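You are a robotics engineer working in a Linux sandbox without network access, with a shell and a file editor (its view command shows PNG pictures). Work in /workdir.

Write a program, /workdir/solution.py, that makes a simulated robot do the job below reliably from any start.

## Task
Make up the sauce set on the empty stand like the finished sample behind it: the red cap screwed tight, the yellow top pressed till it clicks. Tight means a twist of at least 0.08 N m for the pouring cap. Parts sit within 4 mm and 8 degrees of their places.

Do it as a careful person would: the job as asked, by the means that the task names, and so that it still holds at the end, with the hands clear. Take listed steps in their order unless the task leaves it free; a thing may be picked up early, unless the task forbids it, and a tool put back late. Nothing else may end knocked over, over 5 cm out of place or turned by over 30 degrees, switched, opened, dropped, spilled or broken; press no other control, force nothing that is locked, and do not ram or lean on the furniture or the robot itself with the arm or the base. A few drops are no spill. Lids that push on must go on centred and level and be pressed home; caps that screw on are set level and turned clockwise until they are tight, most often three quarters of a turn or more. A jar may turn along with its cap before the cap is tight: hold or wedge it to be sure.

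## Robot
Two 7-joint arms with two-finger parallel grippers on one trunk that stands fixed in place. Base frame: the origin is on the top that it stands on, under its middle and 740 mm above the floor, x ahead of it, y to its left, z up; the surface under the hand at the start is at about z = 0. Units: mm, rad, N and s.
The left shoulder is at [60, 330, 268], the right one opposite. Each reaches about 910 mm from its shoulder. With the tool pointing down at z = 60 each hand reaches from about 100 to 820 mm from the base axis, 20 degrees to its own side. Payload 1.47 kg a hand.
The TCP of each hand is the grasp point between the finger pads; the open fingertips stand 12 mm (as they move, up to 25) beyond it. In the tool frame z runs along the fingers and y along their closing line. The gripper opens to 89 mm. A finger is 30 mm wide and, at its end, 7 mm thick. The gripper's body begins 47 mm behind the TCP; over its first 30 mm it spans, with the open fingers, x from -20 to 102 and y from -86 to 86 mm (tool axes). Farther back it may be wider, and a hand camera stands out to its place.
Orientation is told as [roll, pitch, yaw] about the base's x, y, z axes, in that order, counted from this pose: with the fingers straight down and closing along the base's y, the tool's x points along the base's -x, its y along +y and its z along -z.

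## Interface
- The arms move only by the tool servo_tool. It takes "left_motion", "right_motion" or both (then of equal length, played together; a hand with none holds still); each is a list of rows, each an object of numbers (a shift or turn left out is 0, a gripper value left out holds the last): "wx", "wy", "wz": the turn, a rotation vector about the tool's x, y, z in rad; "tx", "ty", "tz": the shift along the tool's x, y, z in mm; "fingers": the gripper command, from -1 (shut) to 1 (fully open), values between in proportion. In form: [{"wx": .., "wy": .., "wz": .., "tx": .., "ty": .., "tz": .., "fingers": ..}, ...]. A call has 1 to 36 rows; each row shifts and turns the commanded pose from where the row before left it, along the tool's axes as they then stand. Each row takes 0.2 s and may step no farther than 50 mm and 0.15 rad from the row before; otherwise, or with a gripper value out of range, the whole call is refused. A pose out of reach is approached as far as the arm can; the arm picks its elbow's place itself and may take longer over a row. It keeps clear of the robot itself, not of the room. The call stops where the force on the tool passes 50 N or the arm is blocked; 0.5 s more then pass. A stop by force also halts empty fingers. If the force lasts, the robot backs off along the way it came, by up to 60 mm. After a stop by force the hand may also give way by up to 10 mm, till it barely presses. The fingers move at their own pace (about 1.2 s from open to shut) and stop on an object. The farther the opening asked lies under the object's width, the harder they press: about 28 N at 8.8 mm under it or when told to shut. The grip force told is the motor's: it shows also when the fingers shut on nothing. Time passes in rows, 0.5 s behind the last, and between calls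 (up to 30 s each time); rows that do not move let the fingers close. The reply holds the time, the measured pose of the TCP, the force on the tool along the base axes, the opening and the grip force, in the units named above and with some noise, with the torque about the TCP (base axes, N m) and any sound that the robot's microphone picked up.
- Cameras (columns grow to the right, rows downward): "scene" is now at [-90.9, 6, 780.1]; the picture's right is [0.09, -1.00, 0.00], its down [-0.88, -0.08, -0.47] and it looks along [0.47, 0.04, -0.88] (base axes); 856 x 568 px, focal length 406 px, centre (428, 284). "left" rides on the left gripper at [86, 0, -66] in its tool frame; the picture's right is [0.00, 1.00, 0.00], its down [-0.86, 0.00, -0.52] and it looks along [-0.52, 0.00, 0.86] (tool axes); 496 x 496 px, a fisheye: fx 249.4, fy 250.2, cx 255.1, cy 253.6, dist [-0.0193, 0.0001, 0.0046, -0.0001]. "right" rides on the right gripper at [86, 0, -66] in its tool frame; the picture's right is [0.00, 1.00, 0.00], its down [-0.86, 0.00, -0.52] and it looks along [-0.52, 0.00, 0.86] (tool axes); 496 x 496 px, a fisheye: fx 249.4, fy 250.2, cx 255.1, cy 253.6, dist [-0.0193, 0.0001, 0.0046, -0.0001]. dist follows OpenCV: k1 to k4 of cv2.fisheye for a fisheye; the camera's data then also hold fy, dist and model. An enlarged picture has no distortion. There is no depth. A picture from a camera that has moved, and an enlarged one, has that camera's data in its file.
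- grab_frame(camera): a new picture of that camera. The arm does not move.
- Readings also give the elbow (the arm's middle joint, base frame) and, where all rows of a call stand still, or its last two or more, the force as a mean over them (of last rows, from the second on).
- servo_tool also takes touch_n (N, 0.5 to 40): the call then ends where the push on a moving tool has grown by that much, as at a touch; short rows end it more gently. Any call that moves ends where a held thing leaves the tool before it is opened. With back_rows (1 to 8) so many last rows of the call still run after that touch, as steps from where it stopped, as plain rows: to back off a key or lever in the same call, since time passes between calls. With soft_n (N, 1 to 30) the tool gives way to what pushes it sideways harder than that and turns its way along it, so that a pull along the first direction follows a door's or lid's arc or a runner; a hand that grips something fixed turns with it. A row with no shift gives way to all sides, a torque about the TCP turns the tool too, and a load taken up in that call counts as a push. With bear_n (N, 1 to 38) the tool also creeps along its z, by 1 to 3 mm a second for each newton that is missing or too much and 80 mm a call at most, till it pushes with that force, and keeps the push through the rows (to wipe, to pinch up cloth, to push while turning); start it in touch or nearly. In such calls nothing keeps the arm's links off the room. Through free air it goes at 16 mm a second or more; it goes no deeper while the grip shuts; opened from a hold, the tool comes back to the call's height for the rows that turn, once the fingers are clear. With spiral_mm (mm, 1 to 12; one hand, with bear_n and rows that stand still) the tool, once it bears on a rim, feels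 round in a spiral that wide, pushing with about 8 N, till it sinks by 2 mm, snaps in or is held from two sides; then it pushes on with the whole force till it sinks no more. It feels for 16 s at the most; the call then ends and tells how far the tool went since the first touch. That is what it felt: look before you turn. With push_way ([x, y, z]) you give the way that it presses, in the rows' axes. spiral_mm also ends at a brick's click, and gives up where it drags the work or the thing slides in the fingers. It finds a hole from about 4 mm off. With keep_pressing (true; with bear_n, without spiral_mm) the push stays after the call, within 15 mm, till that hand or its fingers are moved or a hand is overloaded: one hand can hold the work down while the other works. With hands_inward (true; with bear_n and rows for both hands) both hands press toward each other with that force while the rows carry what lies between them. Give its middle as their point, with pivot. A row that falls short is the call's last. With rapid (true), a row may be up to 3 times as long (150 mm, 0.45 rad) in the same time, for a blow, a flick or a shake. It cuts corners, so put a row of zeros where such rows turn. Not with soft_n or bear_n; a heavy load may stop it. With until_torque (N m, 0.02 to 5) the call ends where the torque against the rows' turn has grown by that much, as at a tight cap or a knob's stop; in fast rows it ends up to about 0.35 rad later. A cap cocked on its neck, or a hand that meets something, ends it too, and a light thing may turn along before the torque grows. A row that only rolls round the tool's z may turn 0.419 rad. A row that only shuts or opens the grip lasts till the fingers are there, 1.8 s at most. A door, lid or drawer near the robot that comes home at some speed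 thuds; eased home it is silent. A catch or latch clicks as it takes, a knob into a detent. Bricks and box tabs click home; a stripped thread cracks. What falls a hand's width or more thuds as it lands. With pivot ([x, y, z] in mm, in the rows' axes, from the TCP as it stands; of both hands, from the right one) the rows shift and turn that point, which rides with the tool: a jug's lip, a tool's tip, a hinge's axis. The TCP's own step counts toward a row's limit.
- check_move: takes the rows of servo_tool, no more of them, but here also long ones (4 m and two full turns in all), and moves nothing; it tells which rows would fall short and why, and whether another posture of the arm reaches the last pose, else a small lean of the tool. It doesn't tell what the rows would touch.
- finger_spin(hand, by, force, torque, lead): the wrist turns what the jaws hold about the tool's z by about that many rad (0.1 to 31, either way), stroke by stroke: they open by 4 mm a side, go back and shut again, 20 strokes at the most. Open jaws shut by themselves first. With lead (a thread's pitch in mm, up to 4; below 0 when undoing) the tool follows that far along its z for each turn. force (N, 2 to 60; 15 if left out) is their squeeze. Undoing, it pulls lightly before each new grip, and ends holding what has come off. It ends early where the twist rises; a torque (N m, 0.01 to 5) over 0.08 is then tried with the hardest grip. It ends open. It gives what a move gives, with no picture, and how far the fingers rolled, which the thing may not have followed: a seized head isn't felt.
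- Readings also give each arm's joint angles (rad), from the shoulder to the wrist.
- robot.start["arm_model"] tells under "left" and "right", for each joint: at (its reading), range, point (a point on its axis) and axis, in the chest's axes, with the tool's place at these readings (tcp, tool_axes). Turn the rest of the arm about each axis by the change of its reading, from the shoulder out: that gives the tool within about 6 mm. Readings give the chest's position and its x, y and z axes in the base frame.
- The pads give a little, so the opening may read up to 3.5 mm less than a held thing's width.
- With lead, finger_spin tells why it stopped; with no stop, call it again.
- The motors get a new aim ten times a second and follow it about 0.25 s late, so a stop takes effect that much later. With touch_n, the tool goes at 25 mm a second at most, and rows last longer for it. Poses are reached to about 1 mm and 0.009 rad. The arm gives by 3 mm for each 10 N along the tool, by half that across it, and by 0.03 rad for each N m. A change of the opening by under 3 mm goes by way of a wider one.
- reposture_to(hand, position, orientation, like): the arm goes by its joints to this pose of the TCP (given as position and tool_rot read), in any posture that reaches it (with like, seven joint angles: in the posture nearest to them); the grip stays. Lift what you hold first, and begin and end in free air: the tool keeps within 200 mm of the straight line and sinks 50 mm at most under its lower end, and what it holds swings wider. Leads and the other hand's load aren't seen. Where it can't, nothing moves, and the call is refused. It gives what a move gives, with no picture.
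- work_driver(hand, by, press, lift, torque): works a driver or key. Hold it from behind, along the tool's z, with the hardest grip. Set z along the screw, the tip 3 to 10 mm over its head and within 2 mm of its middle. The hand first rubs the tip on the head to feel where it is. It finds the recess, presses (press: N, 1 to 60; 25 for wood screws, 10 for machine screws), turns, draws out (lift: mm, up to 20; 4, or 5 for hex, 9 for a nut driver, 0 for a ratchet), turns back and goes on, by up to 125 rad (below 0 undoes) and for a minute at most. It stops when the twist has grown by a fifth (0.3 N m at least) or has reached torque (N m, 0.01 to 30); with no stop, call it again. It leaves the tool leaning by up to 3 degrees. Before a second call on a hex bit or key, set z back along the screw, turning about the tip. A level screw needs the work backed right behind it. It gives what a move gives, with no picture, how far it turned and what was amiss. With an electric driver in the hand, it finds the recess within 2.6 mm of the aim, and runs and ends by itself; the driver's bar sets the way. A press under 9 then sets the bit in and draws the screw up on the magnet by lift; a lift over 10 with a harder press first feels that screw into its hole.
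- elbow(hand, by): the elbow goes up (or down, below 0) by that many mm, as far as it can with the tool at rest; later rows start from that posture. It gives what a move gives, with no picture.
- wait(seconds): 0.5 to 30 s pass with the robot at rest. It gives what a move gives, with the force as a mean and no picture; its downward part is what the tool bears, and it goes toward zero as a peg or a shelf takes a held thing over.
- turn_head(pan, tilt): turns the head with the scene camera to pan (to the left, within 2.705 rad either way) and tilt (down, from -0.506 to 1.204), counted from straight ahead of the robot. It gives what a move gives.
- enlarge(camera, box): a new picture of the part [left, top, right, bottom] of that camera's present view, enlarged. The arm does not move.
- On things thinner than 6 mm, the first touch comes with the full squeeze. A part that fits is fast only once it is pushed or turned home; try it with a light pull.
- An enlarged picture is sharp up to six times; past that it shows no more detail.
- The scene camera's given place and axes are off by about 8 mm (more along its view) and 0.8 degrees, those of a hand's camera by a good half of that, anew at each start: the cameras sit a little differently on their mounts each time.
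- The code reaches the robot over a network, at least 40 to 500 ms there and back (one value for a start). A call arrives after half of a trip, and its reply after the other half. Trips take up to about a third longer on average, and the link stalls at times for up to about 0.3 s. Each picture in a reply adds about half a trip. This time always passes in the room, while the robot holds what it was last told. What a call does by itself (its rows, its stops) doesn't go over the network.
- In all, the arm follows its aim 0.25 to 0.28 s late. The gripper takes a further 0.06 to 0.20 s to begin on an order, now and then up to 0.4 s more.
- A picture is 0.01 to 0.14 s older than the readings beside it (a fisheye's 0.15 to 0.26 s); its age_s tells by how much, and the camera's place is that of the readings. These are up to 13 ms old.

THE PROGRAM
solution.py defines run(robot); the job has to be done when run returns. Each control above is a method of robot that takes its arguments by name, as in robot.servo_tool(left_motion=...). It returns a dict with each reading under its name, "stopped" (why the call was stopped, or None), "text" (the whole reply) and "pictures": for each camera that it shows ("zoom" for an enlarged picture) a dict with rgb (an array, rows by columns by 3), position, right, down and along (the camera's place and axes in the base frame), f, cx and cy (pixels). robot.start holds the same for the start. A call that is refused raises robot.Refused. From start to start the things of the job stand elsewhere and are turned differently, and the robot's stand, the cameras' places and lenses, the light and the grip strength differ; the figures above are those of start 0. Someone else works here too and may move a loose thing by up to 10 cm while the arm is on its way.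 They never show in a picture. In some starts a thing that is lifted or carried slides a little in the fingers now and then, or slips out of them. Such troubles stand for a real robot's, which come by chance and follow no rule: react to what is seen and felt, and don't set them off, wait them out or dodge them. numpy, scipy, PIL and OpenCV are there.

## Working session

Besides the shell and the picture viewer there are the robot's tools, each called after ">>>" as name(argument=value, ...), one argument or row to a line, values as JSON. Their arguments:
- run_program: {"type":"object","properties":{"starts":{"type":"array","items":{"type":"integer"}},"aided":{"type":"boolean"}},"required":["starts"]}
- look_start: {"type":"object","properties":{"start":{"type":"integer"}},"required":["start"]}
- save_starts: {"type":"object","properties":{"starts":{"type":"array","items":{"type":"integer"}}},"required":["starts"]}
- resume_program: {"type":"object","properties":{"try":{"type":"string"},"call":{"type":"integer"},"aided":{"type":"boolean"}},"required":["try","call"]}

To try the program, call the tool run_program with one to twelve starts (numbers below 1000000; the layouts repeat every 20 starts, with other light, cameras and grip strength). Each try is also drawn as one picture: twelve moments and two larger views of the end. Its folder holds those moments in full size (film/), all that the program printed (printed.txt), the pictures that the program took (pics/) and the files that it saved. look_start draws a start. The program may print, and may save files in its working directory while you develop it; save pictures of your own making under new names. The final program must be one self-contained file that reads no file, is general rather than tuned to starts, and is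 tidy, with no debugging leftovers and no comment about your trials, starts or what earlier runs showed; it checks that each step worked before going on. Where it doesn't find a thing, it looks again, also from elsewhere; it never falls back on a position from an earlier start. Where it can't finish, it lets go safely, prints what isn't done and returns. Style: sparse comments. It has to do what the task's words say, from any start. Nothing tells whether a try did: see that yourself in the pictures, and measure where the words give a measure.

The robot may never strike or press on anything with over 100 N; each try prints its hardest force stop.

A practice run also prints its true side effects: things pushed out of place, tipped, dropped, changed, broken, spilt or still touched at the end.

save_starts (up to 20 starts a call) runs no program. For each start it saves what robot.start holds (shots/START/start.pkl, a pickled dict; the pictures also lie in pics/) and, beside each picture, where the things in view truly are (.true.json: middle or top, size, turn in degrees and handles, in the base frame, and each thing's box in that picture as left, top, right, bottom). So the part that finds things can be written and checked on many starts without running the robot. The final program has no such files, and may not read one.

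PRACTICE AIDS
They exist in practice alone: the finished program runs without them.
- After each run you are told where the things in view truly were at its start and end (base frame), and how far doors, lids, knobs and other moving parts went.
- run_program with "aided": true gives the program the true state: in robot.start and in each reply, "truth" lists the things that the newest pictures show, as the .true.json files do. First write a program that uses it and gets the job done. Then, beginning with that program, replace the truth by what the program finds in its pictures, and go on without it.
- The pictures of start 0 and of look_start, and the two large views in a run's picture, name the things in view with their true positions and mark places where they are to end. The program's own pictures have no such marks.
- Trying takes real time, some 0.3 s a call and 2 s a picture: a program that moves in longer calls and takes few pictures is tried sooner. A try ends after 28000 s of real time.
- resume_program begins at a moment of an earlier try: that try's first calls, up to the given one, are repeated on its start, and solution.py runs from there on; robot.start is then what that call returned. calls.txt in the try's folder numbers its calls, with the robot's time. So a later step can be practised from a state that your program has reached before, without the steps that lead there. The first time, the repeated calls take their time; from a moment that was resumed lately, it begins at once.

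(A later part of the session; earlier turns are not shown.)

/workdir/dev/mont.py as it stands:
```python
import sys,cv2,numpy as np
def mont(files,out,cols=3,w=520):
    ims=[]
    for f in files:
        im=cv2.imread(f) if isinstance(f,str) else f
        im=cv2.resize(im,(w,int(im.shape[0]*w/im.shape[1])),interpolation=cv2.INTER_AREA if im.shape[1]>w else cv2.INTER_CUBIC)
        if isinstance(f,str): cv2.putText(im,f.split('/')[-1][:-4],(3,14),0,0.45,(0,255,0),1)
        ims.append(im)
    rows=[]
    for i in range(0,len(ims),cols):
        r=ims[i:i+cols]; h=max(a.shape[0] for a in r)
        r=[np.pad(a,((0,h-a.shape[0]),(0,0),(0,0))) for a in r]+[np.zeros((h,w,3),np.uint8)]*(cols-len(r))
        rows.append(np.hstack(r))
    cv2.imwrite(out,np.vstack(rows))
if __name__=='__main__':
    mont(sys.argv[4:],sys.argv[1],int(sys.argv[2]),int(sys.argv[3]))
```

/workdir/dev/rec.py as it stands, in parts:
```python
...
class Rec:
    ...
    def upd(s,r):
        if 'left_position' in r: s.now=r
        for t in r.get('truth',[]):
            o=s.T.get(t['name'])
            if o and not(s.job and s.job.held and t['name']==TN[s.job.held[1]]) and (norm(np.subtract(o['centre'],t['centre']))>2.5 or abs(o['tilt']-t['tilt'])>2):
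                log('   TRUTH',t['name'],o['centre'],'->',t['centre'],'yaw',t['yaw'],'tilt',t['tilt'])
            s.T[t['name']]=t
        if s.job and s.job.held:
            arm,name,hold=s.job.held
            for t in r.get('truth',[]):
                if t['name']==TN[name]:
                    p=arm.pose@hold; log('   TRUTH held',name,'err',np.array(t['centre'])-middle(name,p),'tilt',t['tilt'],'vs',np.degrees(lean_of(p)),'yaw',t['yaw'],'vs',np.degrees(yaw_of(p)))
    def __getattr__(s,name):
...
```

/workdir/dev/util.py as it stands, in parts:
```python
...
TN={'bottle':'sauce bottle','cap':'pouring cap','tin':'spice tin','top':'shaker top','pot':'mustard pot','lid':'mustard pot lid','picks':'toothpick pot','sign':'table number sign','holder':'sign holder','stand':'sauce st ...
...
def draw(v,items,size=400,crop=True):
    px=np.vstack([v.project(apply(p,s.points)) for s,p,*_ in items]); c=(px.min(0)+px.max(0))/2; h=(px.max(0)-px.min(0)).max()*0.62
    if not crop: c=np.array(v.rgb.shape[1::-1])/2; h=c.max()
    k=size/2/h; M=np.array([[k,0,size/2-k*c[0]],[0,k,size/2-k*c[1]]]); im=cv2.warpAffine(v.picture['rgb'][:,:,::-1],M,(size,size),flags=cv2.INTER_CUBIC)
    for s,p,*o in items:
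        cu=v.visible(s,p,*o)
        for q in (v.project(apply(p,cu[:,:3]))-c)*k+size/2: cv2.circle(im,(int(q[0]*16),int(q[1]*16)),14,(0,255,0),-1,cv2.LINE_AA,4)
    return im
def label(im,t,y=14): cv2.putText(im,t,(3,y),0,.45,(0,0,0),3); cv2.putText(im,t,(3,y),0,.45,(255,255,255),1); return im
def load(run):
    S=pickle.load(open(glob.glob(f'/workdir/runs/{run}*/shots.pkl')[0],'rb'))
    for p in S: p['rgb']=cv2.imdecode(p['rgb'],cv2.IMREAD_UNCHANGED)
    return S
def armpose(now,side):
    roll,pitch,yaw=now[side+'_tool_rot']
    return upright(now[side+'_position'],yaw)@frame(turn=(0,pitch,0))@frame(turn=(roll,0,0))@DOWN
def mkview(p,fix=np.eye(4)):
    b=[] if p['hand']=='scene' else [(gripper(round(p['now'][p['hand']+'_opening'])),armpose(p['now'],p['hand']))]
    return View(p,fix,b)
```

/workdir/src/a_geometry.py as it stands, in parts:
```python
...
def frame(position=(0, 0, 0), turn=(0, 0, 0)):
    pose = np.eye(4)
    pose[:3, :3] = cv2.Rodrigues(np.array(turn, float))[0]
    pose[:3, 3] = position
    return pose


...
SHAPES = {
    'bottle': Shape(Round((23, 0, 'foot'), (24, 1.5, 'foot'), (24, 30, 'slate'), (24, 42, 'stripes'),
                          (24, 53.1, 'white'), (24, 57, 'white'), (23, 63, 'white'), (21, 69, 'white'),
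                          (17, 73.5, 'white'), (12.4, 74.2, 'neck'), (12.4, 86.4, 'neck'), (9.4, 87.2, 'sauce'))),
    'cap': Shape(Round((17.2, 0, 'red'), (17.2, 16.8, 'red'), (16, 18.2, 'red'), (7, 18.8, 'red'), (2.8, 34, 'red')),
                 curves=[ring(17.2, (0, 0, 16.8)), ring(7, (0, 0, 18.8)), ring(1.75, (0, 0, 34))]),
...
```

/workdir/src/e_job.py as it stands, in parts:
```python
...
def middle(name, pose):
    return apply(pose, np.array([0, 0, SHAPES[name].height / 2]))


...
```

View /workdir/runs/019_start0/film.png

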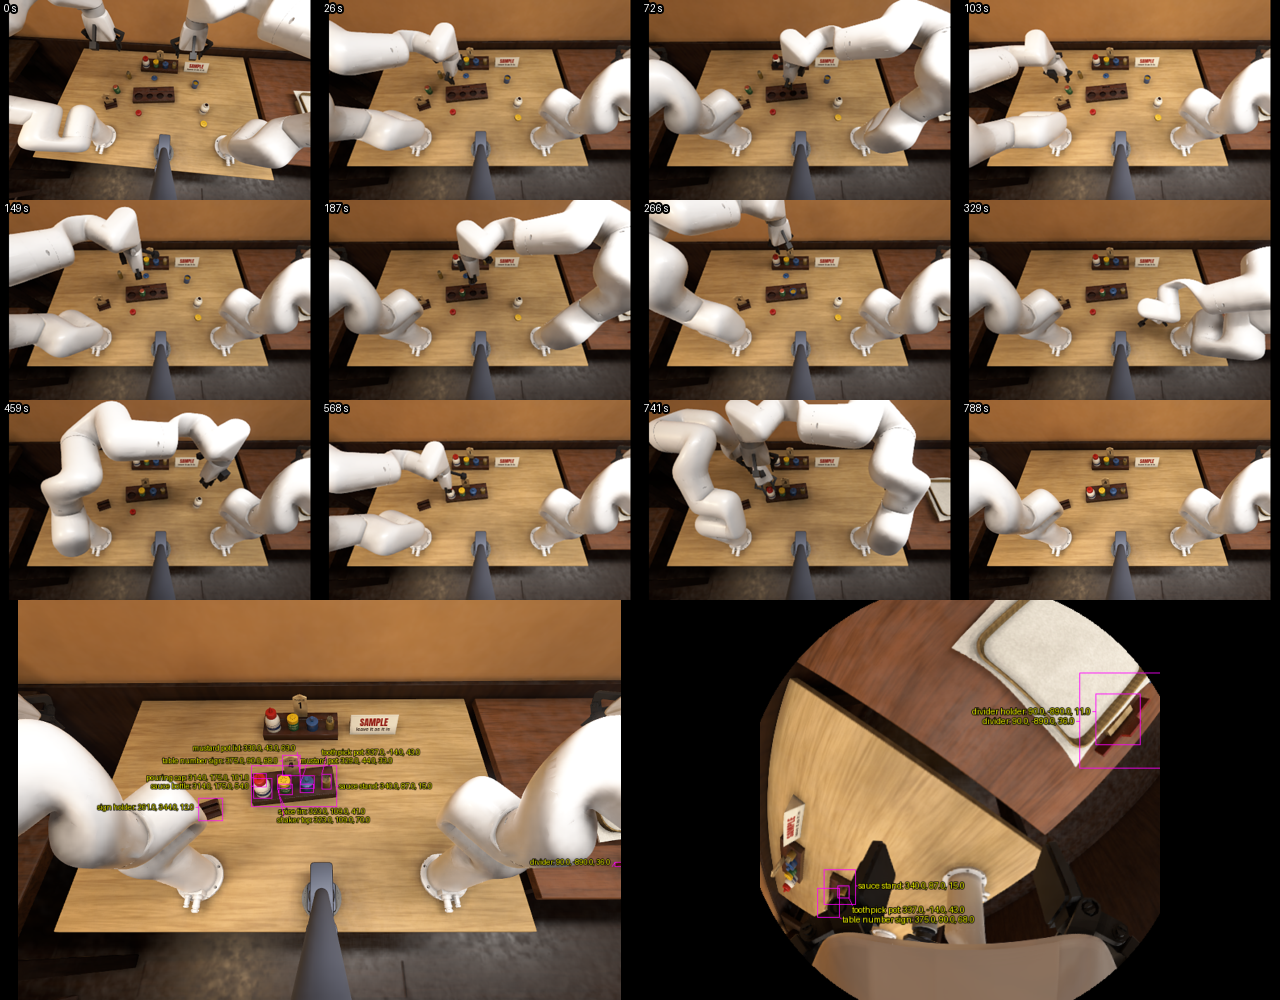

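```bash
cd /workdir && for s in 0 1 2 3; do echo "== $s"; grep -B1 -E "#[0-9]+ hold (tin|bottle|pot|picks|lid|cap|top|sign)" runs/019_start$s/printed.txt | grep -v "^--" | cut -c1-150 | paste - - | sed -E 's/ +/ /g; s/TRUTH held//; s/yaw [-0-9.]+ vs [-0-9.]+//' | cut -c1-220; done
```

```text
== 0
 123.9 #59  tin err [ 0.21 0.09 -0. ] tilt 0 vs 0.46 	 123.9 #59 hold tin 0.68 [ 0.29 -0.02 0. ] 0.68 [0.11 0.06 0.14] [-0.17 -0.1 0. ]
 127.6 #61  tin err [-0.64 0.53 0.2 ] tilt 0 vs 0.37 	 127.6 #61 hold tin 0.69 [0.34 0.58 0. ] 0.67 [0.25 0.7 0.11] [-0.43 0.15 -0. ]
 186.5 #92  pot err [-0.42 -0.69 -0.6 ] tilt 0 vs 0.08 	 186.5 #92 hold pot 0.65 [ 0.51 -0.01 0. ] 0.65 [-0.12 -0.08 0.26] [ 0.1 -0.44 0. ]
 189.8 #94  pot err [ 0.19 0.68 -2.2 ] tilt 0 vs 0.08 	 189.8 #94 hold pot 0.36 [ 0.26 -0.22 0. ] 0.64 [-1.08 -0.16 2.72] [-0.25 -0.46 0. ]
 244.6 #125  picks err [ 0.11 -0.94 0.6 ] tilt 0 vs 0.31 	 244.6 #125 hold picks 0.76 [-1.87 0.88 -0. ] 0.82 [-1.56 0.93 -0.91] [-0.34 -0.75 -0. ]
 248.3 #127  picks err [0.06 2.02 1.5 ] tilt 0 vs 0.11 	 248.3 #127 hold picks 0.7 [ 0.37 0.04 -0. ] 0.73 [0.2 0.08 0.22] [-0.19 0. 0. ]
 291.2 #151  lid err [-0.36 0.29 -0.3 ] tilt 0 vs 0.34 	 291.2 #151 hold lid 0.84 [ 0.13 0.17 -0. ] 0.83 [ 0.78 0.15 -0.8 ] [0.01 0.59 0. ]
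 294.5 #153  lid err [-0.32 0.17 -0.5 ] tilt 0 vs 0.24 	 294.5 #153 hold lid 0.75 [0.32 0.04 0. ] 0.68 [ 0.96 0.13 -2.36] [-0.04 -4.6 0. ]
 345.0 #182  top err [ 0.12 0.82 -3.22] tilt 2 vs 0.2 	 345.0 #182 hold top 0.39 [2.35 0.15 0. ] 0.84 [0.88 0.03 3.49] [0.45 2.26 0.03]
 348.9 #184  top err [0.03 1.89 0.35] tilt 0 vs 0.5 	 348.9 #184 hold top 0.73 [-0.08 0.07 0. ] 0.73 [-0.06 0.04 -0.06] [ 0.03 -0.45 0. ]
 357.7 #191  top err [0.15 0.55 1.19] tilt 12 vs 0.27 	 357.7 #191 hold top 0.36 [0.82 0.15 0. ] 0.75 [-1.63 -0.13 0.13] [ 0.21 -11.76 -0.02]
 435.4 #237  sign err [ 0.32 -0.27 0.1 ] tilt 1 vs 0.4 	 435.4 #237 hold sign 0.86 [ 0.59 0.23 -0. ] 0.84 [ 1.48 0.01 -2.02] [ 0.14 -0.32 0. ]
 439.1 #239  sign err [0.85 0.57 0.79] tilt 1 vs 0.01 	 439.1 #239 hold sign 0.93 [ 0.22 -0.1 0. ] 0.87 [ 3.36 -0.56 -1.48] [0.32 0.93 0. ]
 486.2 #264  bottle err [ 0.38 -0.05 -31.1 ] tilt 0 vs 0.11 	 486.2 #264 hold bottle 0.2 [ 1.91 -0.29 -0. ] 0.28 [-1.31 0.22 5.68] [-0.83 -4.74 -0. ]
 490.8 #266  bottle err [ 0.58 0.25 -31.4 ] tilt 0 vs 0.11 	 490.8 #266 hold bottle 0.22 [ 1.87 -0.11 -0. ] 0.29 [-0.79 0.04 4.27] [-0.28 -5.16 0. ]
 502.1 #275  bottle err [ 0.12 1.06 -18.1 ] tilt 0 vs 0.24 	 502.1 #275 hold bottle 0.25 [0.6 0.18 0. ] 0.41 [0.56 0.25 7.68] [-0.08 0.45 0. ]
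 513.1 #283  bottle err [ 0.34 0.93 -10.72] tilt 0 vs 0.11 	 513.1 #283 hold bottle 0.39 [-0.08 -0.14 -0. ] 0.76 [-0.25 -0.07 9.86] [-0.13 -0.92 -0. ]
 562.4 #313  cap err [ 0.28 -0.33 -0.1 ] tilt 0 vs 0.11 	 562.4 #313 hold cap 0.8 [0.46 0.14 0. ] 0.79 [ 0.79 0.12 -0.27] [-0.03 0.16 -0. ]
 565.9 #315  cap err [-0.34 0.45 -0.5 ] tilt 0 vs 0.11 	 565.9 #315 hold cap 0.78 [0.04 0.24 0. ] 0.79 [ 0.5 0.28 -0.43] [-0.12 0.1 -0. ]
== 1
 111.6 #59  tin err [-0.15 -1.52 0.3 ] tilt 0 vs 0.11 	 111.6 #59 hold tin 0.74 [ 1.69 -0.09 0. ] 0.7 [ 2.44 -0.19 -0.1 ] [-0.05 1.2 0. ]
 114.7 #61  tin err [-0.5 0.31 0.2 ] tilt 0 vs 0.11 	 114.7 #61 hold tin 0.73 [ 0.32 -0.29 0. ] 0.74 [ 0.43 -0.29 -0.5 ] [-0.08 -0.63 0. ]
 165.5 #92  bottle err [ 0.01 -0.46 0.2 ] tilt 0 vs 0.29 	 165.5 #92 hold bottle 0.71 [-0.3 0.63 -0. ] 0.7 [-0.42 0.53 -0.65] [ 0.11 -0.59 0. ]
 168.2 #94  bottle err [-0.32 -0.27 -0. ] tilt 0 vs 0.06 	 168.2 #94 hold bottle 0.79 [ 0.5 -0.18 0. ] 0.77 [ 0.34 -0.22 -0.44] [ 0.05 -0.51 -0. ]
 205.3 #120  pot err [-0.8 -0.41 -0.19] tilt 0 vs 0.25 	 205.3 #120 hold pot 0.69 [-0.48 0.62 0. ] 0.66 [-1.48 0.49 0.58] [ 0.22 -0.65 0. ]
 208.3 #122  pot err [-0.55 0.38 -0.11] tilt 0 vs 0.13 	 208.3 #122 hold pot 0.59 [ 0.5 -0.21 0. ] 0.61 [-0.57 -0.33 0.71] [ 0.02 -0.51 -0. ]
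 260.7 #154  picks err [-0.17 -0.52 0.2 ] tilt 0 vs 0.13 	 260.7 #154 hold picks 0.79 [-1.05 1.33 0. ] 0.79 [-1.28 1.31 -0.01] [ 0.05 -0.3 -0. ]
 263.6 #156  picks err [-0.4 2.19 0.49] tilt 0 vs 0.26 	 263.6 #156 hold picks 0.71 [ 0.01 -0.46 0. ] 0.72 [-0.14 -0.48 0.07] [ 0.16 -0.13 0. ]
 304.3 #183  lid err [-0.27 -0.02 1.1 ] tilt 0 vs 0.18 	 304.3 #183 hold lid 0.76 [ 0.02 -0.82 0. ] 0.9 [ 0.63 -0.99 -2.59] [ 0.23 -3.48 0. ]
 306.9 #185  lid err [-0.89 1.72 -2.28] tilt 3 vs 0.35 	 306.9 #185 hold lid 0.82 [0.17 0.41 0. ] 0.84 [-0.01 0.47 0.87] [-0.14 1.43 -0. ]
 313.3 #191  lid err [-0.14 1.53 -1.49] tilt 3 vs 0.3 	 313.3 #191 hold lid 0.84 [-0.22 0.14 0. ] 0.84 [0.12 0.14 0.44] [-0.01 2.01 -0. ]
 322.9 #200  lid err [ 0.05 1.26 -2.27] tilt 2 vs 0.25 	 322.9 #200 hold lid 0.82 [ 0.17 -0.09 0. ] 0.86 [-0.2 -0.06 0.84] [ 0.01 0.75 -0. ]
 364.9 #230  cap err [0.1 0.89 0.8 ] tilt 0 vs 0.11 	 364.9 #230 hold cap 0.79 [-0.31 0.77 0. ] 0.8 [ 0.7 0.78 -0.82] [-0.06 0.19 0. ]
 367.3 #232  cap err [-0.07 1.38 0. ] tilt 0 vs 0.11 	 367.3 #232 hold cap 0.76 [ 0.02 -0.07 0. ] 0.76 [ 0.93 -0.04 -0.74] [-0.1 0.13 0. ]
 590.2 #362  top err [-0.31 -0.73 -0.1 ] tilt 0 vs 0.31 	 590.2 #362 hold top 0.76 [-0.2 0.68 0. ] 0.79 [-0.8 0.64 0.48] [ 0.03 -0.58 -0. ]
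 592.6 #364  top err [-0.77 0.34 0.3 ] tilt 0 vs 0.13 	 592.6 #364 hold top 0.71 [ 0.22 -0.19 0. ] 0.76 [-0.46 -0.22 0.57] [ 0.03 -0.71 -0. ]
 655.2 #403  sign err [-0.62 -1.11 -0.2 ] tilt 1 vs 0.37 	 655.2 #403 hold sign 0.89 [ 0.96 -0.26 0. ] 0.88 [ 1.72 -0.07 -0.8 ] [-0.23 0.46 -0. ]
 658.3 #405  sign err [-0.14 0.3 0.8 ] tilt 1 vs 0.48 	 658.3 #405 hold sign 0.93 [ 0.28 -0.29 -0. ] 0.92 [ 1.24 -0.3 -2.53] [-0.07 -0.46 -0. ]
 667.8 #414  sign err [-0.98 0.19 0.3 ] tilt 1 vs 0.1 	 667.8 #414 hold sign 0.93 [-0.2 -0.07 0. ] 0.87 [ 0.48 0.17 -1.06] [-0.3 -0.18 -0. ]
 677.2 #423  sign err [-0.31 -0. 0.09] tilt 1 vs 0.56 	 677.2 #423 hold sign 0.95 [0.83 0.14 0. ] 0.93 [ 1.67 0.21 -1.82] [-0.14 -0.38 -0. ]
 682.2 #428  sign err [-0.25 0.51 -0.12] tilt 1 vs 0.26 	 682.2 #428 hold sign 0.92 [-0.42 -0.31 0. ] 0.89 [ 0.4 -0.27 -1.76] [-0.1 -0.3 -0. ]
== 2
 107.8 #58  tin err [ 0.05 -0.73 0.4 ] tilt 0 vs 0.26 	 107.8 #58 hold tin 0.69 [ 0.85 -1.19 0. ] 0.68 [ 1.01 -1.29 -0.25] [ 0.64 0.21 -0. ]
 110.6 #60  tin err [-0.63 0.7 0.2 ] tilt 0 vs 0.18 	 110.6 #60 hold tin 0.69 [-0.41 0.17 0. ] 0.68 [-0.31 0.2 -0.58] [-0.04 -0.82 0. ]
 157.1 #90  bottle err [ 0.05 -0.55 -1.21] tilt 0 vs 0.28 	 157.1 #90 hold bottle 0.58 [ 0.88 -0.39 -0. ] 0.66 [-0.3 -0.64 0.51] [ 0.2 -0.85 0. ]
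 160.5 #92  bottle err [-0.48 -0.19 -0.83] tilt 1 vs 0.11 	 160.5 #92 hold bottle 0.64 [ 0.19 -0.16 -0. ] 0.7 [ 0.04 -0.06 0.7 ] [-0.2 0.47 -0. ]
 192.6 #115  pot err [0.77 0.44 0.01] tilt 0 vs 0.28 	 192.6 #115 hold pot 0.7 [ 0.65 -0.39 0. ] 0.72 [-0.44 -0.53 0.66] [ 0.02 -1.02 0. ]
 195.3 #117  pot err [ 0.25 0.4 -0.03] tilt 0 vs 0.28 	 195.3 #117 hold pot 0.57 [-0.1 0.58 -0. ] 0.61 [-0.43 0.63 0.12] [-0.19 -0.86 0. ]
 229.4 #141  picks err [ 0.5 0.51 -1.6 ] tilt 0 vs 0.16 	 229.4 #141 hold picks 0.66 [ 0.77 -0.67 0. ] 0.83 [-0.5 -0.8 2.04] [-0.31 -0.6 0. ]
 232.2 #143  picks err [-0.64 -0.61 0.33] tilt 1 vs 0.17 	 232.2 #143 hold picks 0.78 [0.19 0.46 0. ] 0.79 [ 0.66 0.54 -0.64] [-0.11 -0.07 0. ]
 266.9 #168  lid err [0.63 0.92 0.4 ] tilt 1 vs 0.13 	 266.9 #168 hold lid 0.89 [-0.26 -0.05 0. ] 0.9 [1.09 0.01 0.02] [-0.04 4.17 -0. ]
 269.6 #170  lid err [-0.02 1.49 0.4 ] tilt 0 vs 0.16 	 269.6 #170 hold lid 0.8 [1.68 0.12 0. ] 0.8 [ 1.06 0.12 -0.95] [-0.01 -3.83 -0. ]
 315.5 #203  cap err [-0.35 0.57 0.21] tilt 0 vs 0.25 	 315.5 #203 hold cap 0.7 [-0.4 -1.15 0. ] 0.7 [ 0.59 -1.22 -0.83] [0.14 0.36 0. ]
 317.6 #205  cap err [-1.49 -0.35 0.01] tilt 0 vs 0.25 	 317.6 #205 hold cap 0.72 [0.33 0.36 0. ] 0.72 [ 0.88 0.35 -0.45] [0.07 0.27 0. ]
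 487.8 #310  top err [-0.28 -0.17 0.01] tilt 0 vs 0.33 	 487.8 #310 hold top 0.65 [-0.44 -0.54 0. ] 0.67 [-1.19 -0.57 0.67] [-0.06 -0.1 0. ]
 490.4 #312  top err [-0.57 -0.1 -0.72] tilt 0 vs 0.11 	 490.4 #312 hold top 0.69 [ 0.27 0.14 -0. ] 0.71 [-0.7 0.06 0.89] [ 0.02 -0.19 0. ]
 499.1 #321  top err [-0.19 -0.57 -0.12] tilt 0 vs 0.31 	 499.1 #321 hold top 0.67 [ 0.18 -0.21 -0. ] 0.69 [-0.68 -0.28 0.81] [ 0.07 -0.21 0. ]
 560.3 #366  sign err [0.05 0.17 0.5 ] tilt 0 vs 0.18 	 560.3 #366 hold sign 0.84 [-0.75 -0.75 0. ] 0.8 [-0.6 -0.19 -0.55] [-0.57 -0.36 0. ]
 563.0 #368  sign err [-0.65 0.1 -0.09] tilt 1 vs 0.11 	 563.0 #368 hold sign 0.9 [0.29 0.04 0. ] 0.87 [ 0.59 0.65 -0.49] [-0.58 -0.05 -0. ]
 571.6 #377  sign err [-0.99 -0.5 -0.59] tilt 1 vs 0.06 	 571.6 #377 hold sign 0.86 [-0.01 -0.15 0. ] 0.84 [ 0.2 0.7 -0.21] [-0.74 -0.46 -0. ]
== 3
 104.2 #59  tin err [0.59 0.94 0.1 ] tilt 0 vs 0.26 	 104.2 #59 hold tin 0.66 [ 0.26 -0.27 -0. ] 0.66 [ 0.26 -0.25 -0.04] [-0.02 -0.05 0. ]
 107.3 #61  tin err [0.48 0.27 0.5 ] tilt 0 vs 0.29 	 107.3 #61 hold tin 0.59 [-0.26 0.77 0. ] 0.6 [-0.05 0.88 -0.14] [-0.19 0.1 0. ]
 154.0 #94  bottle err [ 1.42 0.16 -23.29] tilt 3 vs 0.13 	 154.0 #94 hold bottle 0.15 [-0.86 0.1 0. ] 0.27 [0.32 1.48 9.93] [-2.33 2.52 0. ]
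 157.5 #96  bottle err [ 0.88 -0.37 -22.9 ] tilt 4 vs 0.2 	 157.5 #96 hold bottle 0.16 [-0.25 0.88 -0. ] 0.31 [9.71 2.15 5.28] [-1.7 12.09 -0.13]
 166.4 #105  bottle err [ 0.91 -1.65 -22.11] tilt 4 vs 0.15 	 166.4 #105 hold bottle 0.12 [-0.43 0.77 -0. ] 0.3 [7.51 2.29 5.07] [-2.15 9.17 -0.16]
 175.4 #114  bottle err [ 0.55 -0.63 -21.51] tilt 4 vs 0.23 	 175.4 #114 hold bottle 0.09 [-0.11 0.85 -0. ] 0.32 [9.77 2.37 3.99] [-2.18 11.37 -0.16]
 179.5 #118  bottle err [ 0.79 -1.1 -22.13] tilt 5 vs 0.3 	 179.5 #118 hold bottle 0.08 [-1.36 0.05 0. ] 0.32 [9.82 2.25 4.61] [-1.37 12.02 -0.1 ]
 188.5 #127  bottle err [ 0.95 -1.64 -22.33] tilt 4 vs 0.32 	 188.5 #127 hold bottle 0.12 [-0.3 1.33 -0. ] 0.32 [9.98 2.42 4.32] [-1.83 11.82 -0.14]
 231.5 #157  bottle err [ 0.57 0.49 -0.07] tilt 0 vs 0.42 	 231.5 #157 hold bottle 0.74 [-0.21 0.33 0. ] 0.75 [-0.64 0.52 -0.22] [-0.29 -0.83 -0. ]
 234.3 #159  bottle err [0.59 1.53 0.28] tilt 0 vs 0.42 	 234.3 #159 hold bottle 0.75 [ 0.11 -0.34 -0. ] 0.74 [ 0.16 -0.15 -0.55] [-0.28 -0.59 -0. ]
 270.4 #185  pot err [ 0.06 0.09 -0.4 ] tilt 0 vs 0.23 	 270.4 #185 hold pot 0.65 [-0.19 0.26 0. ] 0.66 [-1.03 0.22 0.4 ] [ 0. -0.51 -0. ]
 273.2 #187  pot err [-0.03 0.74 0.4 ] tilt 0 vs 0.17 	 273.2 #187 hold pot 0.64 [-0.39 -0.14 0. ] 0.64 [-0.88 -0.06 0.17] [-0.12 -0.45 -0. ]
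 315.8 #218  picks err [0.38 0.71 0.21] tilt 0 vs 0.19 	 315.8 #218 hold picks 0.84 [-0.05 -0.08 0. ] 0.86 [-0.81 -0.08 0.51] [ 0.03 -0.45 0. ]
 318.1 #220  picks err [0.57 0.81 0.39] tilt 0 vs 0.19 	 318.1 #220 hold picks 0.77 [-0.39 0.29 0. ] 0.79 [-0.92 0.31 0.47] [-0.1 -0.2 -0. ]
 365.4 #253  lid err [0.26 0. 0.4 ] tilt 0 vs 0.24 	 365.4 #253 hold lid 0.84 [-0.25 -0.29 0. ] 0.76 [ 1.56 -0.3 -3.32] [ 0.24 -5.19 0. ]
 367.7 #255  lid err [-0.04 -0.82 0. ] tilt 0 vs 0.24 	 367.7 #255 hold lid 0.75 [0.87 0.1 0. ] 0.68 [ 1.4 -0.03 -1.22] [ 0.11 -2.65 -0. ]
 413.3 #288  cap err [-0.33 -1.73 0.1 ] tilt 0 vs 0.24 	 413.3 #288 hold cap 0.82 [1.57 0.09 0. ] 0.82 [ 2.36 0.18 -0.76] [-0.06 0.09 -0. ]
 415.9 #290  cap err [0.44 0.23 0.01] tilt 0 vs 0.13 	 415.9 #290 hold cap 0.79 [-0. -0.11 0. ] 0.78 [ 0.67 -0.12 -0.65] [0.05 0.09 0. ]
 587.3 #396  top err [-0.46 -0.54 -0.1 ] tilt 0 vs 0.33 	 587.3 #396 hold top 0.83 [-0.11 0.07 0. ] 0.84 [-0.69 0.04 0.46] [ 0.08 -0.42 0. ]
 589.9 #398  top err [-0.33 -0.19 0.1 ] tilt 0 vs 0.0 	 589.9 #398 hold top 0.82 [-0.15 -0.09 0. ] 0.82 [-0.37 -0.08 0.19] [-0.1 -0.17 0. ]
 594.7 #403  top err [-0.5 0.13 0.09] tilt 3 vs 0.0 	 594.7 #403 hold top 0.79 [-0.02 -0.23 -0. ] 0.82 [-0.11 -0.2 0.15] [ 0.16 -2.55 0. ]
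 662.5 #453  sign err [-0.19 -1.37 0.5 ] tilt 1 vs 0.19 	 662.5 #453 hold sign 0.88 [1.62 0.21 0. ] 0.87 [ 2.06 0.27 -0.43] [-0.04 0.04 0. ]
 665.3 #455  sign err [ 0.26 0.1 -0. ] tilt 1 vs 0.3 	 665.3 #455 hold sign 0.93 [ 0.03 -0.1 0. ] 0.93 [ 0.76 0.07 -1.73] [-0.1 -0.3 -0. ]
 669.1 #459  sign err [-0.15 -0.06 0.1 ] tilt 0 vs 0.35 	 669.1 #459 hold sign 0.93 [-0.1 -0.06 0. ] 0.92 [ 0.82 0.19 -2.14] [-0.16 -0.36 -0. ]
 678.1 #468  sign err [-0.03 -0.53 0.2 ] tilt 0 vs 0.32 	 678.1 #468 hold sign 0.92 [0.43 0.03 0. ] 0.92 [ 1.01 0.18 -1.91] [-0.08 -0.49 0. ]
 683.7 #474  sign err [0.17 0.28 0.18] tilt 1 vs 0.38 	 683.7 #474 hold sign 0.93 [ 0.02 -0.2 0. ] 0.89 [ 3.36 0.01 -1.43] [-0.11 1.04 -0. ]
```

```bash
cd /workdir && for s in 1 2 3; do echo "== $s"; grep -v -E "TRUTH held|#[0-9]+ hold (tin|bottle|pot|picks|lid|cap|top|sign)|measure [a-z]+ 0\.[6-9]|every row is in|label True|FINAL|gripped" runs/019_start$s/printed.txt | cut -c1-230; done
```

```text
== 1
   0.0 #0 STEP tin 0.0
  68.9 #37 grasp tin 3.96 ('left', 90.0, 0.0)
 121.2 #65 down tin True -0.2 [-0.6 -0.1  0.2]
 124.5 #68 inspect tin [-0.45 -0.46  0.26] 0.17 0.0
 124.5 #68 STEP bottle 124.5
 124.5 #68 grasp bottle 6.03 ('right', -60.000000000000036, 1.4901161193847656e-08)
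 173.3 #97 down bottle False -0.3 [0.  0.2 1.2]
 177.0 #100 inspect bottle [-0.72  0.44 -0.73] 0.0 0.0
 177.0 #100 STEP pot 177.0
 177.0 #100 grasp pot 6.18 ('right', 45.0, 0.2500000000000002)
 218.4 #129 down pot True 0.09 [-0.4 -0.5  0. ]
 221.8 #132 inspect pot [-1.23  0.26  0.15] 0.0 0.0
 221.8 #132 STEP picks 221.8
 221.8 #132 grasp picks 7.23 ('left', 29.999999999999964, 0.0)
 268.8 #159 down picks True 0.1 [ 0.6  0.  -0.4]
 272.3 #162 inspect picks [ 0.21 -0.11  0.14] 0.0 0.0
 272.3 #162 STEP lid 272.3
 272.3 #162 grasp lid 1.85 ('left', -105.00000000000003, 1.4901161193847656e-08)
 312.3 #189 down lid True 3.09 [-0.4 -0.4  0.9]
 321.8 #198 down lid True 2.47 [ 0.1 -0.5 -0.8]
 331.4 #207 down lid True 2.17 [-0.3 -0.4  0.4]
 334.5 #210 inspect lid [-0.1   1.15 -0.18] 0.0 0.0
 334.5 #210 STEP cap 334.5
 334.5 #210 grasp cap 3.48 ('left', 59.999999999999986, 0.0)
 370.9 #234 down cap True 0.2 [ 0.3 -0.3  0.6]
 374.2 #237 inspect cap [0.66 0.59 6.91] 0.0 0.0
 374.2 #237 STEP screw 374.2
 374.2 #237 hold plan 21.67 left 60.0 1.03 [112.5   7.5]
 394.5 #251 holding 47.8 [0.1 0.1 0.6]
 418.2 #265 stroke 34.1 27.8 [ 0.01 -0.03  0.04] [-0.2  0.2 -0.2] 7.77 None
 429.1 #270 stroke 34.1 27.0 [ 0.   -0.11 -0.01] [ 1.9 -0.5  0.1] 7.31 None
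 440.4 #275 stroke 34.1 27.2 [ 0.01 -0.05  0.  ] [-1.5  0.6 -2.1] 7.48 None
 450.4 #279 stroke 33.9 27.1 [-0.03 -0.02  0.03] [-1.6  0.4 -0.6] 7.43 None
 459.6 #283 stroke 33.7 27.4 [-0.02 -0.03 -0.02] [-1.2 -0.2 -0.3] 7.31 None
 469.3 #287 stroke 34.2 27.1 [-0.02 -0.04  0.02] [-3.2 -0.3 -0.3] 7.6 None
 478.5 #291    REPLY servo_tool {'stopped': 'stopped in row 17 (right hand): the torque grew by the amount asked; the commanded pose is now the measured one'}
 478.5 #291 stroke 34.1 27.2 [-0.01  0.05 -0.11] [-1.5  0.3  0.3] 22.49 stopped in row 17 (right hand): the torque grew by the amount asked; the commanded pose is now the measured one
 486.4 #297    REPLY servo_tool {'stopped': 'stopped in row 2 (right hand): the torque grew by the amount asked; the commanded pose is now the measured one'}
 486.4 #297 stroke 34.3 28.3 [-0.01  0.03 -0.09] [-1.5  0.   0.1] 111.07 stopped in row 2 (right hand): the torque grew by the amount asked; the commanded pose is now the measured one
 489.7 #300 measure cap 0.34 [-0.66  1.12 -1.08] [0. 0. 0.]
screw: the red cap is not where it was
 496.0 #303 STEP screw 496.0
 496.0 #303 hold plan 21.41 right -15.0 1.03 [ 37.5 -67.5]
 522.0 #320 holding 45.8 [-0.1  0.9  0.4]
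 540.7 #333    REPLY servo_tool {'stopped': 'stopped in row 3 (left hand): the torque grew by the amount asked; the commanded pose is now the measured one'}
 540.7 #333 stroke 33.3 26.3 [ 0.01  0.   -0.06] [-1.5 -0.6 -0.3] 28.91 stopped in row 3 (left hand): the torque grew by the amount asked; the commanded pose is now the measured one
 546.9 #337    REPLY servo_tool {'stopped': 'stopped in row 3 (left hand): the torque grew by the amount asked; the commanded pose is now the measured one'}
 546.9 #337 stroke 33.3 24.7 [-0.02  0.   -0.05] [ 0.3 -0.9  0.3] 27.99 stopped in row 3 (left hand): the torque grew by the amount asked; the commanded pose is now the measured one
 550.2 #340 cap True [ 2.43 -1.67  1.02]
 562.1 #345 STEP top 562.1
 562.1 #345 grasp top 4.48 ('right', -75.00000000000001, 0.0)
 597.9 #368 down top False -0.8 [-0.2 -0.4  2.3]
 599.7 #369    REPLY servo_tool {'heard': 'snap'}
 601.6 #371 inspect top [0.24 0.1  2.02] 0.0 0.0
 601.6 #371 STEP click 601.6
 626.6 #385 top [ 0.01 -0.48  2.52]
 626.6 #385 STEP sign 626.6
 626.6 #385 grasp sign 3.84 ('left', 93.83963275089368, 0.0)
 666.7 #412 down sign True 17.9 [-0.1 -0.5  0.6]
 676.1 #421 down sign True 17.5 [ 0.   0.2 -0.7]
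 681.2 #426 down sign True 17.6 [-0.7  0.  -0.3]
 692.0 #435 down sign True 0.3 [-0.5  0.4  0.8]
 695.3 #438 inspect sign [ 0.06 -0.37  0.  ] 0.17 0.29
The sauce set is made up.
 702.4 #441 cpu 60.81
== 2
   0.0 #0 STEP tin 0.0
  66.5 #37 grasp tin 4.17 ('left', 90.0, 0.0)
 116.6 #64 down tin True 0.2 [-0.6 -0.6  0.2]
 119.7 #67 inspect tin [ 0.42 -1.41  0.77] -3.2 0.0
 119.7 #67 STEP bottle 119.7
 119.7 #67 grasp bottle 7.67 ('right', -29.999999999999964, 0.2500000000000002)
 164.4 #94 down bottle True 0.99 [ 0.2 -0.5 -1.6]
 167.9 #97 inspect bottle [ 1.13 -0.53  0.23] 0.0 0.0
 167.9 #97 STEP pot 167.9
 167.9 #97 grasp pot 6.23 ('right', 29.999999999999964, 0.2500000000000002)
 199.8 #119 down pot True 0.17 [-1.3 -0.8  0. ]
 202.9 #122 inspect pot [ 0.32 -1.01  0.31] 0.0 0.0
 202.9 #122 STEP picks 202.9
 202.9 #122 grasp picks 5.59 ('right', 0.0, 0.0)
 237.0 #146 down picks True 0.66 [-0.8  0.7  0.6]
 240.4 #149 inspect picks [ 0.53 -1.13  0.15] 0.0 0.0
 240.4 #149 STEP lid 240.4
 240.4 #149 grasp lid 1.73 ('right', 104.99999999999999, 0.0)
 269.6 #170 measure pot 0.55 [ 0.19 -0.6   0.  ] [0. 0. 0.]
 275.7 #175 down lid True -0.4 [ 0.4 -0.7  0.1]
 278.5 #178 inspect lid [ 0.51 -0.56 -0.65] 0.0 0.0
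 278.5 #178 STEP cap 278.5
 278.5 #178 grasp cap 4.41 ('left', -15.000000000000085, 0.2500000000000002)
 320.7 #207 down cap True 0.43 [-0.8  0.7  0.3]
 323.9 #210 inspect cap [ 0.22 -0.08  6.78] 0.0 0.0
 323.9 #210 STEP screw 323.9
 323.9 #210 hold plan 19.78 left 165.0 1.03 [ 37.5 -67.5]
 345.7 #227 holding 47.7 [-0.2  0.4 -0.4]
 364.6 #236 stroke 34.0 16.6 [ 0.01 -0.01  0.03] [ 0.2 -0.5  0.1] -67.64 None
 378.2 #245 stroke 33.9 22.0 [-0.05 -0.05  0.02] [ 0.4 -2.6 -0.5] -67.7 None
 390.2 #252 stroke 33.8 16.6 [ 0.07 -0.03  0.01] [-0.5  2.9 -0.8] -67.36 None
 400.0 #257 stroke 33.9 21.9 [-0.02 -0.04  0.02] [-1.   0.9 -0.1] -67.47 None
 412.1 #264 stroke 34.1 17.1 [-0.01  0.04  0.06] [-2.3  0.  -0.4] -67.41 None
 422.8 #270 stroke 33.8 21.5 [ 0.    0.   -0.02] [-2.5  1.   0.3] -67.53 None
 436.4 #278    REPLY servo_tool {'stopped': 'stopped in row 18 (right hand): the torque grew by the amount asked; the commanded pose is now the measured one'}
 436.4 #278 stroke 33.4 15.8 [ 0.05  0.03 -0.05] [0.4 1.1 0.6] -58.59 stopped in row 18 (right hand): the torque grew by the amount asked; the commanded pose is now the measured one
 443.0 #283    REPLY servo_tool {'stopped': 'stopped in row 3 (right hand): the torque grew by the amount asked; the commanded pose is now the measured one'}
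 443.0 #283 stroke 33.3 16.1 [-0.02 -0.01 -0.01] [-0.2 -0.5  1. ] 29.48 stopped in row 3 (right hand): the torque grew by the amount asked; the commanded pose is now the measured one
 446.5 #286 measure cap 0.29 [ 0.34  0.25 -0.96] [ 0.  0. -0.]
screw: the red cap is not where it was
 452.4 #289 STEP screw 452.4
 452.4 #289 hold plan 21.54 right 15.0 1.03 [-112.5 -180. ]
 455.0 #290    REPLY reposture_to {'stopped': 'stopped (right hand): the force on the tool passed its limit at 50 N (the readings are from after the stop) (hand on the other arm); the commanded pose is now the measured one'}
screw: the left arm did not arrive: stopped (right hand): the force on the tool passed its limit at 50 N (the readings are from after the stop) (hand on the other arm); the commanded pose is now the measured one
 455.0 #290 STEP top 455.0
 455.0 #290 grasp top 5.55 ('right', 29.999999999999964, 0.2500000000000002)
 498.1 #319 down top True 4.96 [-0.9 -1.2 -0.1]
 505.3 #326 down top True -0.52 [-0.2  0.3  0.3]
 508.3 #329 inspect top [0.51 0.25 1.63] 0.0 0.0
 508.3 #329 STEP click 508.3
 531.4 #343 press [ 0.87 -0.68 -0.66] [-0.2 -0.3  1.5] 
 533.4 #344    REPLY servo_tool {'heard': 'snap'}
 533.4 #344 press [ 0.57 -1.08 -2.06] [-0.6  4.3 14.3] snap
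 536.9 #347 top [-0.19 -0.62  1.81]
 536.9 #347 STEP sign 536.9
 536.9 #347 grasp sign 3.79 ('left', -93.2231358451367, 0.0)
 570.6 #375 down sign True 19.89 [ 0.2  0.9 -0.2]
 579.5 #383 down sign True 0.09 [-0.2  1.1  0.5]
 582.6 #386 inspect sign [-0.59  0.47  0.  ] 0.24 0.38
 582.6 #386 STEP screw 582.6
 582.6 #386 hold plan 23.75 left 15.0 1.03 [-172.5  142.5]
 603.1 #401 holding 45.9 [-0.4  0.7  0.4]
 609.5 #405 measure cap 0.38 [-1.93 -0.91 -1.24] [0. 0. 0.]
screw: the red cap is not where it was
 615.8 #408 STEP screw 615.8
 615.8 #408 hold plan 23.96 left 90.0 1.03 [142.5  75. ]
 637.0 #423 holding 47.1 [-1.3  0.4  0.8]
 658.8 #439    REPLY servo_tool {'stopped': 'stopped in row 2 (right hand): the torque grew by the amount asked; the commanded pose is now the measured one'}
 658.8 #439 stroke 34.6 19.4 [ 0.05  0.01 -0.09] [-0.2 -0.1 -0.5] 140.98 stopped in row 2 (right hand): the torque grew by the amount asked; the commanded pose is now the measured one
 665.7 #444    REPLY servo_tool {'stopped': 'stopped in row 3 (right hand): the torque grew by the amount asked; the commanded pose is now the measured one'}
 665.7 #444 stroke 34.0 22.4 [ 0.    0.05 -0.18] [ 0.4 -0.7 -0.6] 138.29 stopped in row 3 (right hand): the torque grew by the amount asked; the commanded pose is now the measured one
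 668.9 #447 cap True [-0.43 -0.36  1.07]
The sauce set is made up.
 683.1 #454 cpu 65.1
== 3
   0.0 #0 STEP tin 0.0
  65.7 #37 grasp tin 5.02 ('left', 45.0, 0.0)
 116.8 #68 down tin True -0.2 [0.6 0.3 0.5]
 119.8 #71 inspect tin [0.13 0.77 0.55] 0.1 0.0
 119.8 #71 STEP bottle 119.8
 119.8 #71 grasp bottle 8.05 ('right', 45.0, 0.5000000000000003)
 159.4 #97    TRUTH sauce stand [301.0, -46.0, 15.0] -> [302.0, -49.0, 15.0] yaw -90.0 tilt 0
 165.4 #103 down bottle True 23.03 [-0.6  0.9 -1.8]
 174.4 #112 down bottle True 23.51 [ 0.1 -0.5 -1.7]
 178.5 #116 down bottle True 23.97 [ 0.4  1.2 -1.9]
 181.5 #119    TRUTH sauce stand [306.0, -53.0, 15.0] -> [309.0, -55.0, 15.0] yaw -92.0 tilt 0
 181.5 #119    TRUTH spice tin [290.0, -28.0, 41.0] -> [293.0, -29.0, 41.0] yaw -2.0 tilt 0
 187.5 #125 down bottle True 23.74 [ 0.4  0.8 -1.8]
 193.5 #131 down bottle True 23.99 [-0.6 -0.2 -1.8]
bottle: the sauce bottle does not go in
 209.0 #139 STEP bottle 209.0
 209.0 #139 grasp bottle 7.8 ('right', 45.0, 0.5000000000000003)
 238.2 #161 down bottle True 0.44 [-0.1 -0.5 -2.6]
 241.8 #164 inspect bottle [ 1.11  0.13 -0.23] 0.0 0.0
 241.8 #164 STEP pot 241.8
 241.8 #164 grasp pot 5.0 ('right', 0.0, 0.0)
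 279.1 #191 down pot True 0.1 [-0.3 -0.1  0.3]
 282.3 #194 inspect pot [-0.3  -0.45  0.36] 0.0 0.0
 282.3 #194 STEP picks 282.3
 282.3 #194 grasp picks 11.12 ('right', -15.000000000000085, 0.5000000000000003)
 327.1 #227 down picks True 0.1 [-0.8 -0.3  0.7]
 330.3 #230 inspect picks [0.81 0.29 0.05] 0.0 0.0
 330.3 #230 STEP lid 330.3
 330.3 #230 grasp lid 4.16 ('left', -75.00000000000001, 0.0)
 375.8 #262 down lid True 0.01 [0.3 0.5 0.1]
 378.8 #265 inspect lid [-1.37 -0.46 -0.09] 0.0 0.0
 378.8 #265 STEP cap 378.8
 378.8 #265 grasp cap 2.23 ('left', 75.00000000000001, 0.0)
 423.9 #297 down cap True 0.19 [-0.6 -0.2 -0.1]
 427.1 #300 inspect cap [-0.58  0.22  6.55] 0.0 0.0
 427.1 #300 STEP screw 427.1
 427.1 #300 hold plan 19.13 left 45.0 1.03 [97.5 -7.5]
 446.4 #314 holding 47.9 [ 2.   0.6 -0.8]
 468.6 #328 stroke 33.5 26.3 [ 0.03 -0.06  0.01] [ 3.1  0.9 -2. ] -8.0 None
 481.2 #335 stroke 34.0 26.8 [-0.12  0.01  0.02] [-1.3 -0.4 -0.5] -7.83 None
 493.2 #341 stroke 33.6 26.8 [ 0.03 -0.02 -0.02] [-2.2  1.7 -0.9] -7.48 None
 503.8 #346 stroke 34.2 27.0 [ 0.04 -0.05 -0.01] [ 0.7  2.8 -2.8] -7.71 None
 516.5 #353 stroke 33.5 27.4 [-0.14  0.   -0.01] [ 0.3 -1.8 -0.5] -7.71 None
 526.5 #358 stroke 34.5 27.8 [-0.05  0.02 -0.01] [-2.   2.4  0.1] -8.11 None
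 537.7 #364    REPLY servo_tool {'stopped': 'stopped in row 17 (right hand): the torque grew by the amount asked; the commanded pose is now the measured one'}
 537.7 #364 stroke 33.4 27.1 [-0.01  0.   -0.02] [-1.1 -0.9  0.5] 7.02 stopped in row 17 (right hand): the torque grew by the amount asked; the commanded pose is now the measured one
 543.5 #368    REPLY servo_tool {'stopped': 'stopped in row 2 (right hand): the torque grew by the amount asked; the commanded pose is now the measured one'}
 543.5 #368 stroke 32.9 26.2 [ 0.   -0.01 -0.07] [-0.5 -0.5  0. ] 96.87 stopped in row 2 (right hand): the torque grew by the amount asked; the commanded pose is now the measured one
 546.7 #371 measure cap 0.27 [-0.4   1.83  0.76] [0. 0. 0.]
screw: the red cap is not where it was
 552.7 #374 STEP screw 552.7
 552.7 #374 hold plan 18.69 left 165.0 1.03 [ 37.5 -67.5]
screw: reposture_to was refused: it found no way there; nothing moved
 557.6 #376 STEP top 557.6
 557.6 #376 grasp top 1.82 ('right', -45.00000000000005, 1.4901161193847656e-08)
 593.7 #401 down top True 4.71 [-0.2  0.  -0.2]
 600.0 #407 down top True -0.29 [-0.5  0.1  0.9]
 603.0 #410 inspect top [ 0.34 -1.59  1.68] 0.0 0.0
 603.0 #410 STEP click 603.0
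 620.8 #424 press [-0.59  0.24 -0.46] [ 0.6 -0.9  0.8] 
 623.0 #425    REPLY servo_tool {'heard': 'snap'}
 623.0 #425 press [ 0.31 -0.16 -1.46] [-1.4  0.   0.9] snap
 626.6 #428 top [ 0.3  -0.96  1.46]
 626.6 #428 STEP sign 626.6
 626.6 #428 grasp sign 5.21 ('left', 87.86240501710914, 0.0)
 668.1 #457 down sign True 19.0 [0.8 1.6 0. ]
 677.1 #466 down sign True 17.71 [-0.2  0.  -1.1]
 682.8 #472 down sign True 18.1 [ 0.   0.  -0.3]
 687.7 #476 down sign True 0.11 [-0.1  0.   1.3]
 690.8 #479 inspect sign [-0.67 -0.29  0.  ] -0.11 0.41
 690.8 #479 STEP screw 690.8
 690.8 #479 hold plan 23.06 left 105.0 1.03 [-22.5 -75. ]
 713.3 #491 holding 46.1 [1.3 0.2 1. ]
 727.9 #501    REPLY servo_tool {'stopped': 'stopped in row 3 (right hand): the torque grew by the amount asked; the commanded pose is now the measured one'}
 727.9 #501 stroke 33.4 27.5 [ 0.01 -0.02 -0.11] [ 1.7  0.  -0.5] -25.59 stopped in row 3 (right hand): the torque grew by the amount asked; the commanded pose is now the measured one
 733.3 #505    REPLY servo_tool {'stopped': 'stopped in row 2 (right hand): the torque grew by the amount asked; the commanded pose is now the measured one'}
 733.3 #505 stroke 33.2 27.5 [ 0.   -0.02 -0.12] [ 0.1 -0.3  0.3] -23.98 stopped in row 2 (right hand): the torque grew by the amount asked; the commanded pose is now the measured one
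 736.5 #508 cap True [ 0.07 -1.58  0.62]
The sauce set is made up.
 752.5 #515 cpu 74.97
```

```bash
cd /workdir && cat > dev/t19.py <<'E'
from util import *
ims=[]
for run,ns in (('019_start0',(264,266,184,191,153)),('019_start3',(94,96,118,457,455))):
    S=load(run)
    for p in S:
        if p['n'] in ns and p['held']:
            v=mkview(p,p['fix'][p['hand']]); n,h=p['held']; pose=armpose(p['now'],p['hand'])@h
            t=p['truth'][TN[n]]; true=frame(np.array(t['centre'])-middle(n,pose))@pose
            ims.append(label(draw(v,[(SHAPES[n],true)],400,False),'%s %d %s'%(run,p['n'],n)))
cv2.imwrite('dev/m.png',np.vstack([np.hstack((ims+[ims[0]*0]*4)[i:i+4]) for i in range(0,len(ims),4)]))
E
export OMP_NUM_THREADS=1 OPENBLAS_NUM_THREADS=1; python3 dev/t19.py; sed -n 255,280p runs/019_start0/calls.txt | cut -c1-200
```

```text
255 468.6 s enlarge
256 470.2 s servo_tool
257 474.2 s servo_tool
258 474.5 s enlarge
259 476.4 s servo_tool
260 478.6 s servo_tool
261 481.2 s servo_tool
262 486.2 s servo_tool
263 486.6 s grab_frame
264 487.5 s enlarge
265 490.8 s servo_tool
266 491.1 s enlarge
267 493.6 s servo_tool
268 494.8 s servo_tool
269 496.0 s servo_tool
270 497.2 s servo_tool
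271 498.5 s servo_tool
272 499.6 s servo_tool
273 500.9 s servo_tool
274 502.1 s servo_tool
275 502.5 s enlarge
276 504.9 s servo_tool
277 506.1 s servo_tool
278 507.3 s servo_tool
279 508.5 s servo_tool
280 509.7 s servo_tool
```

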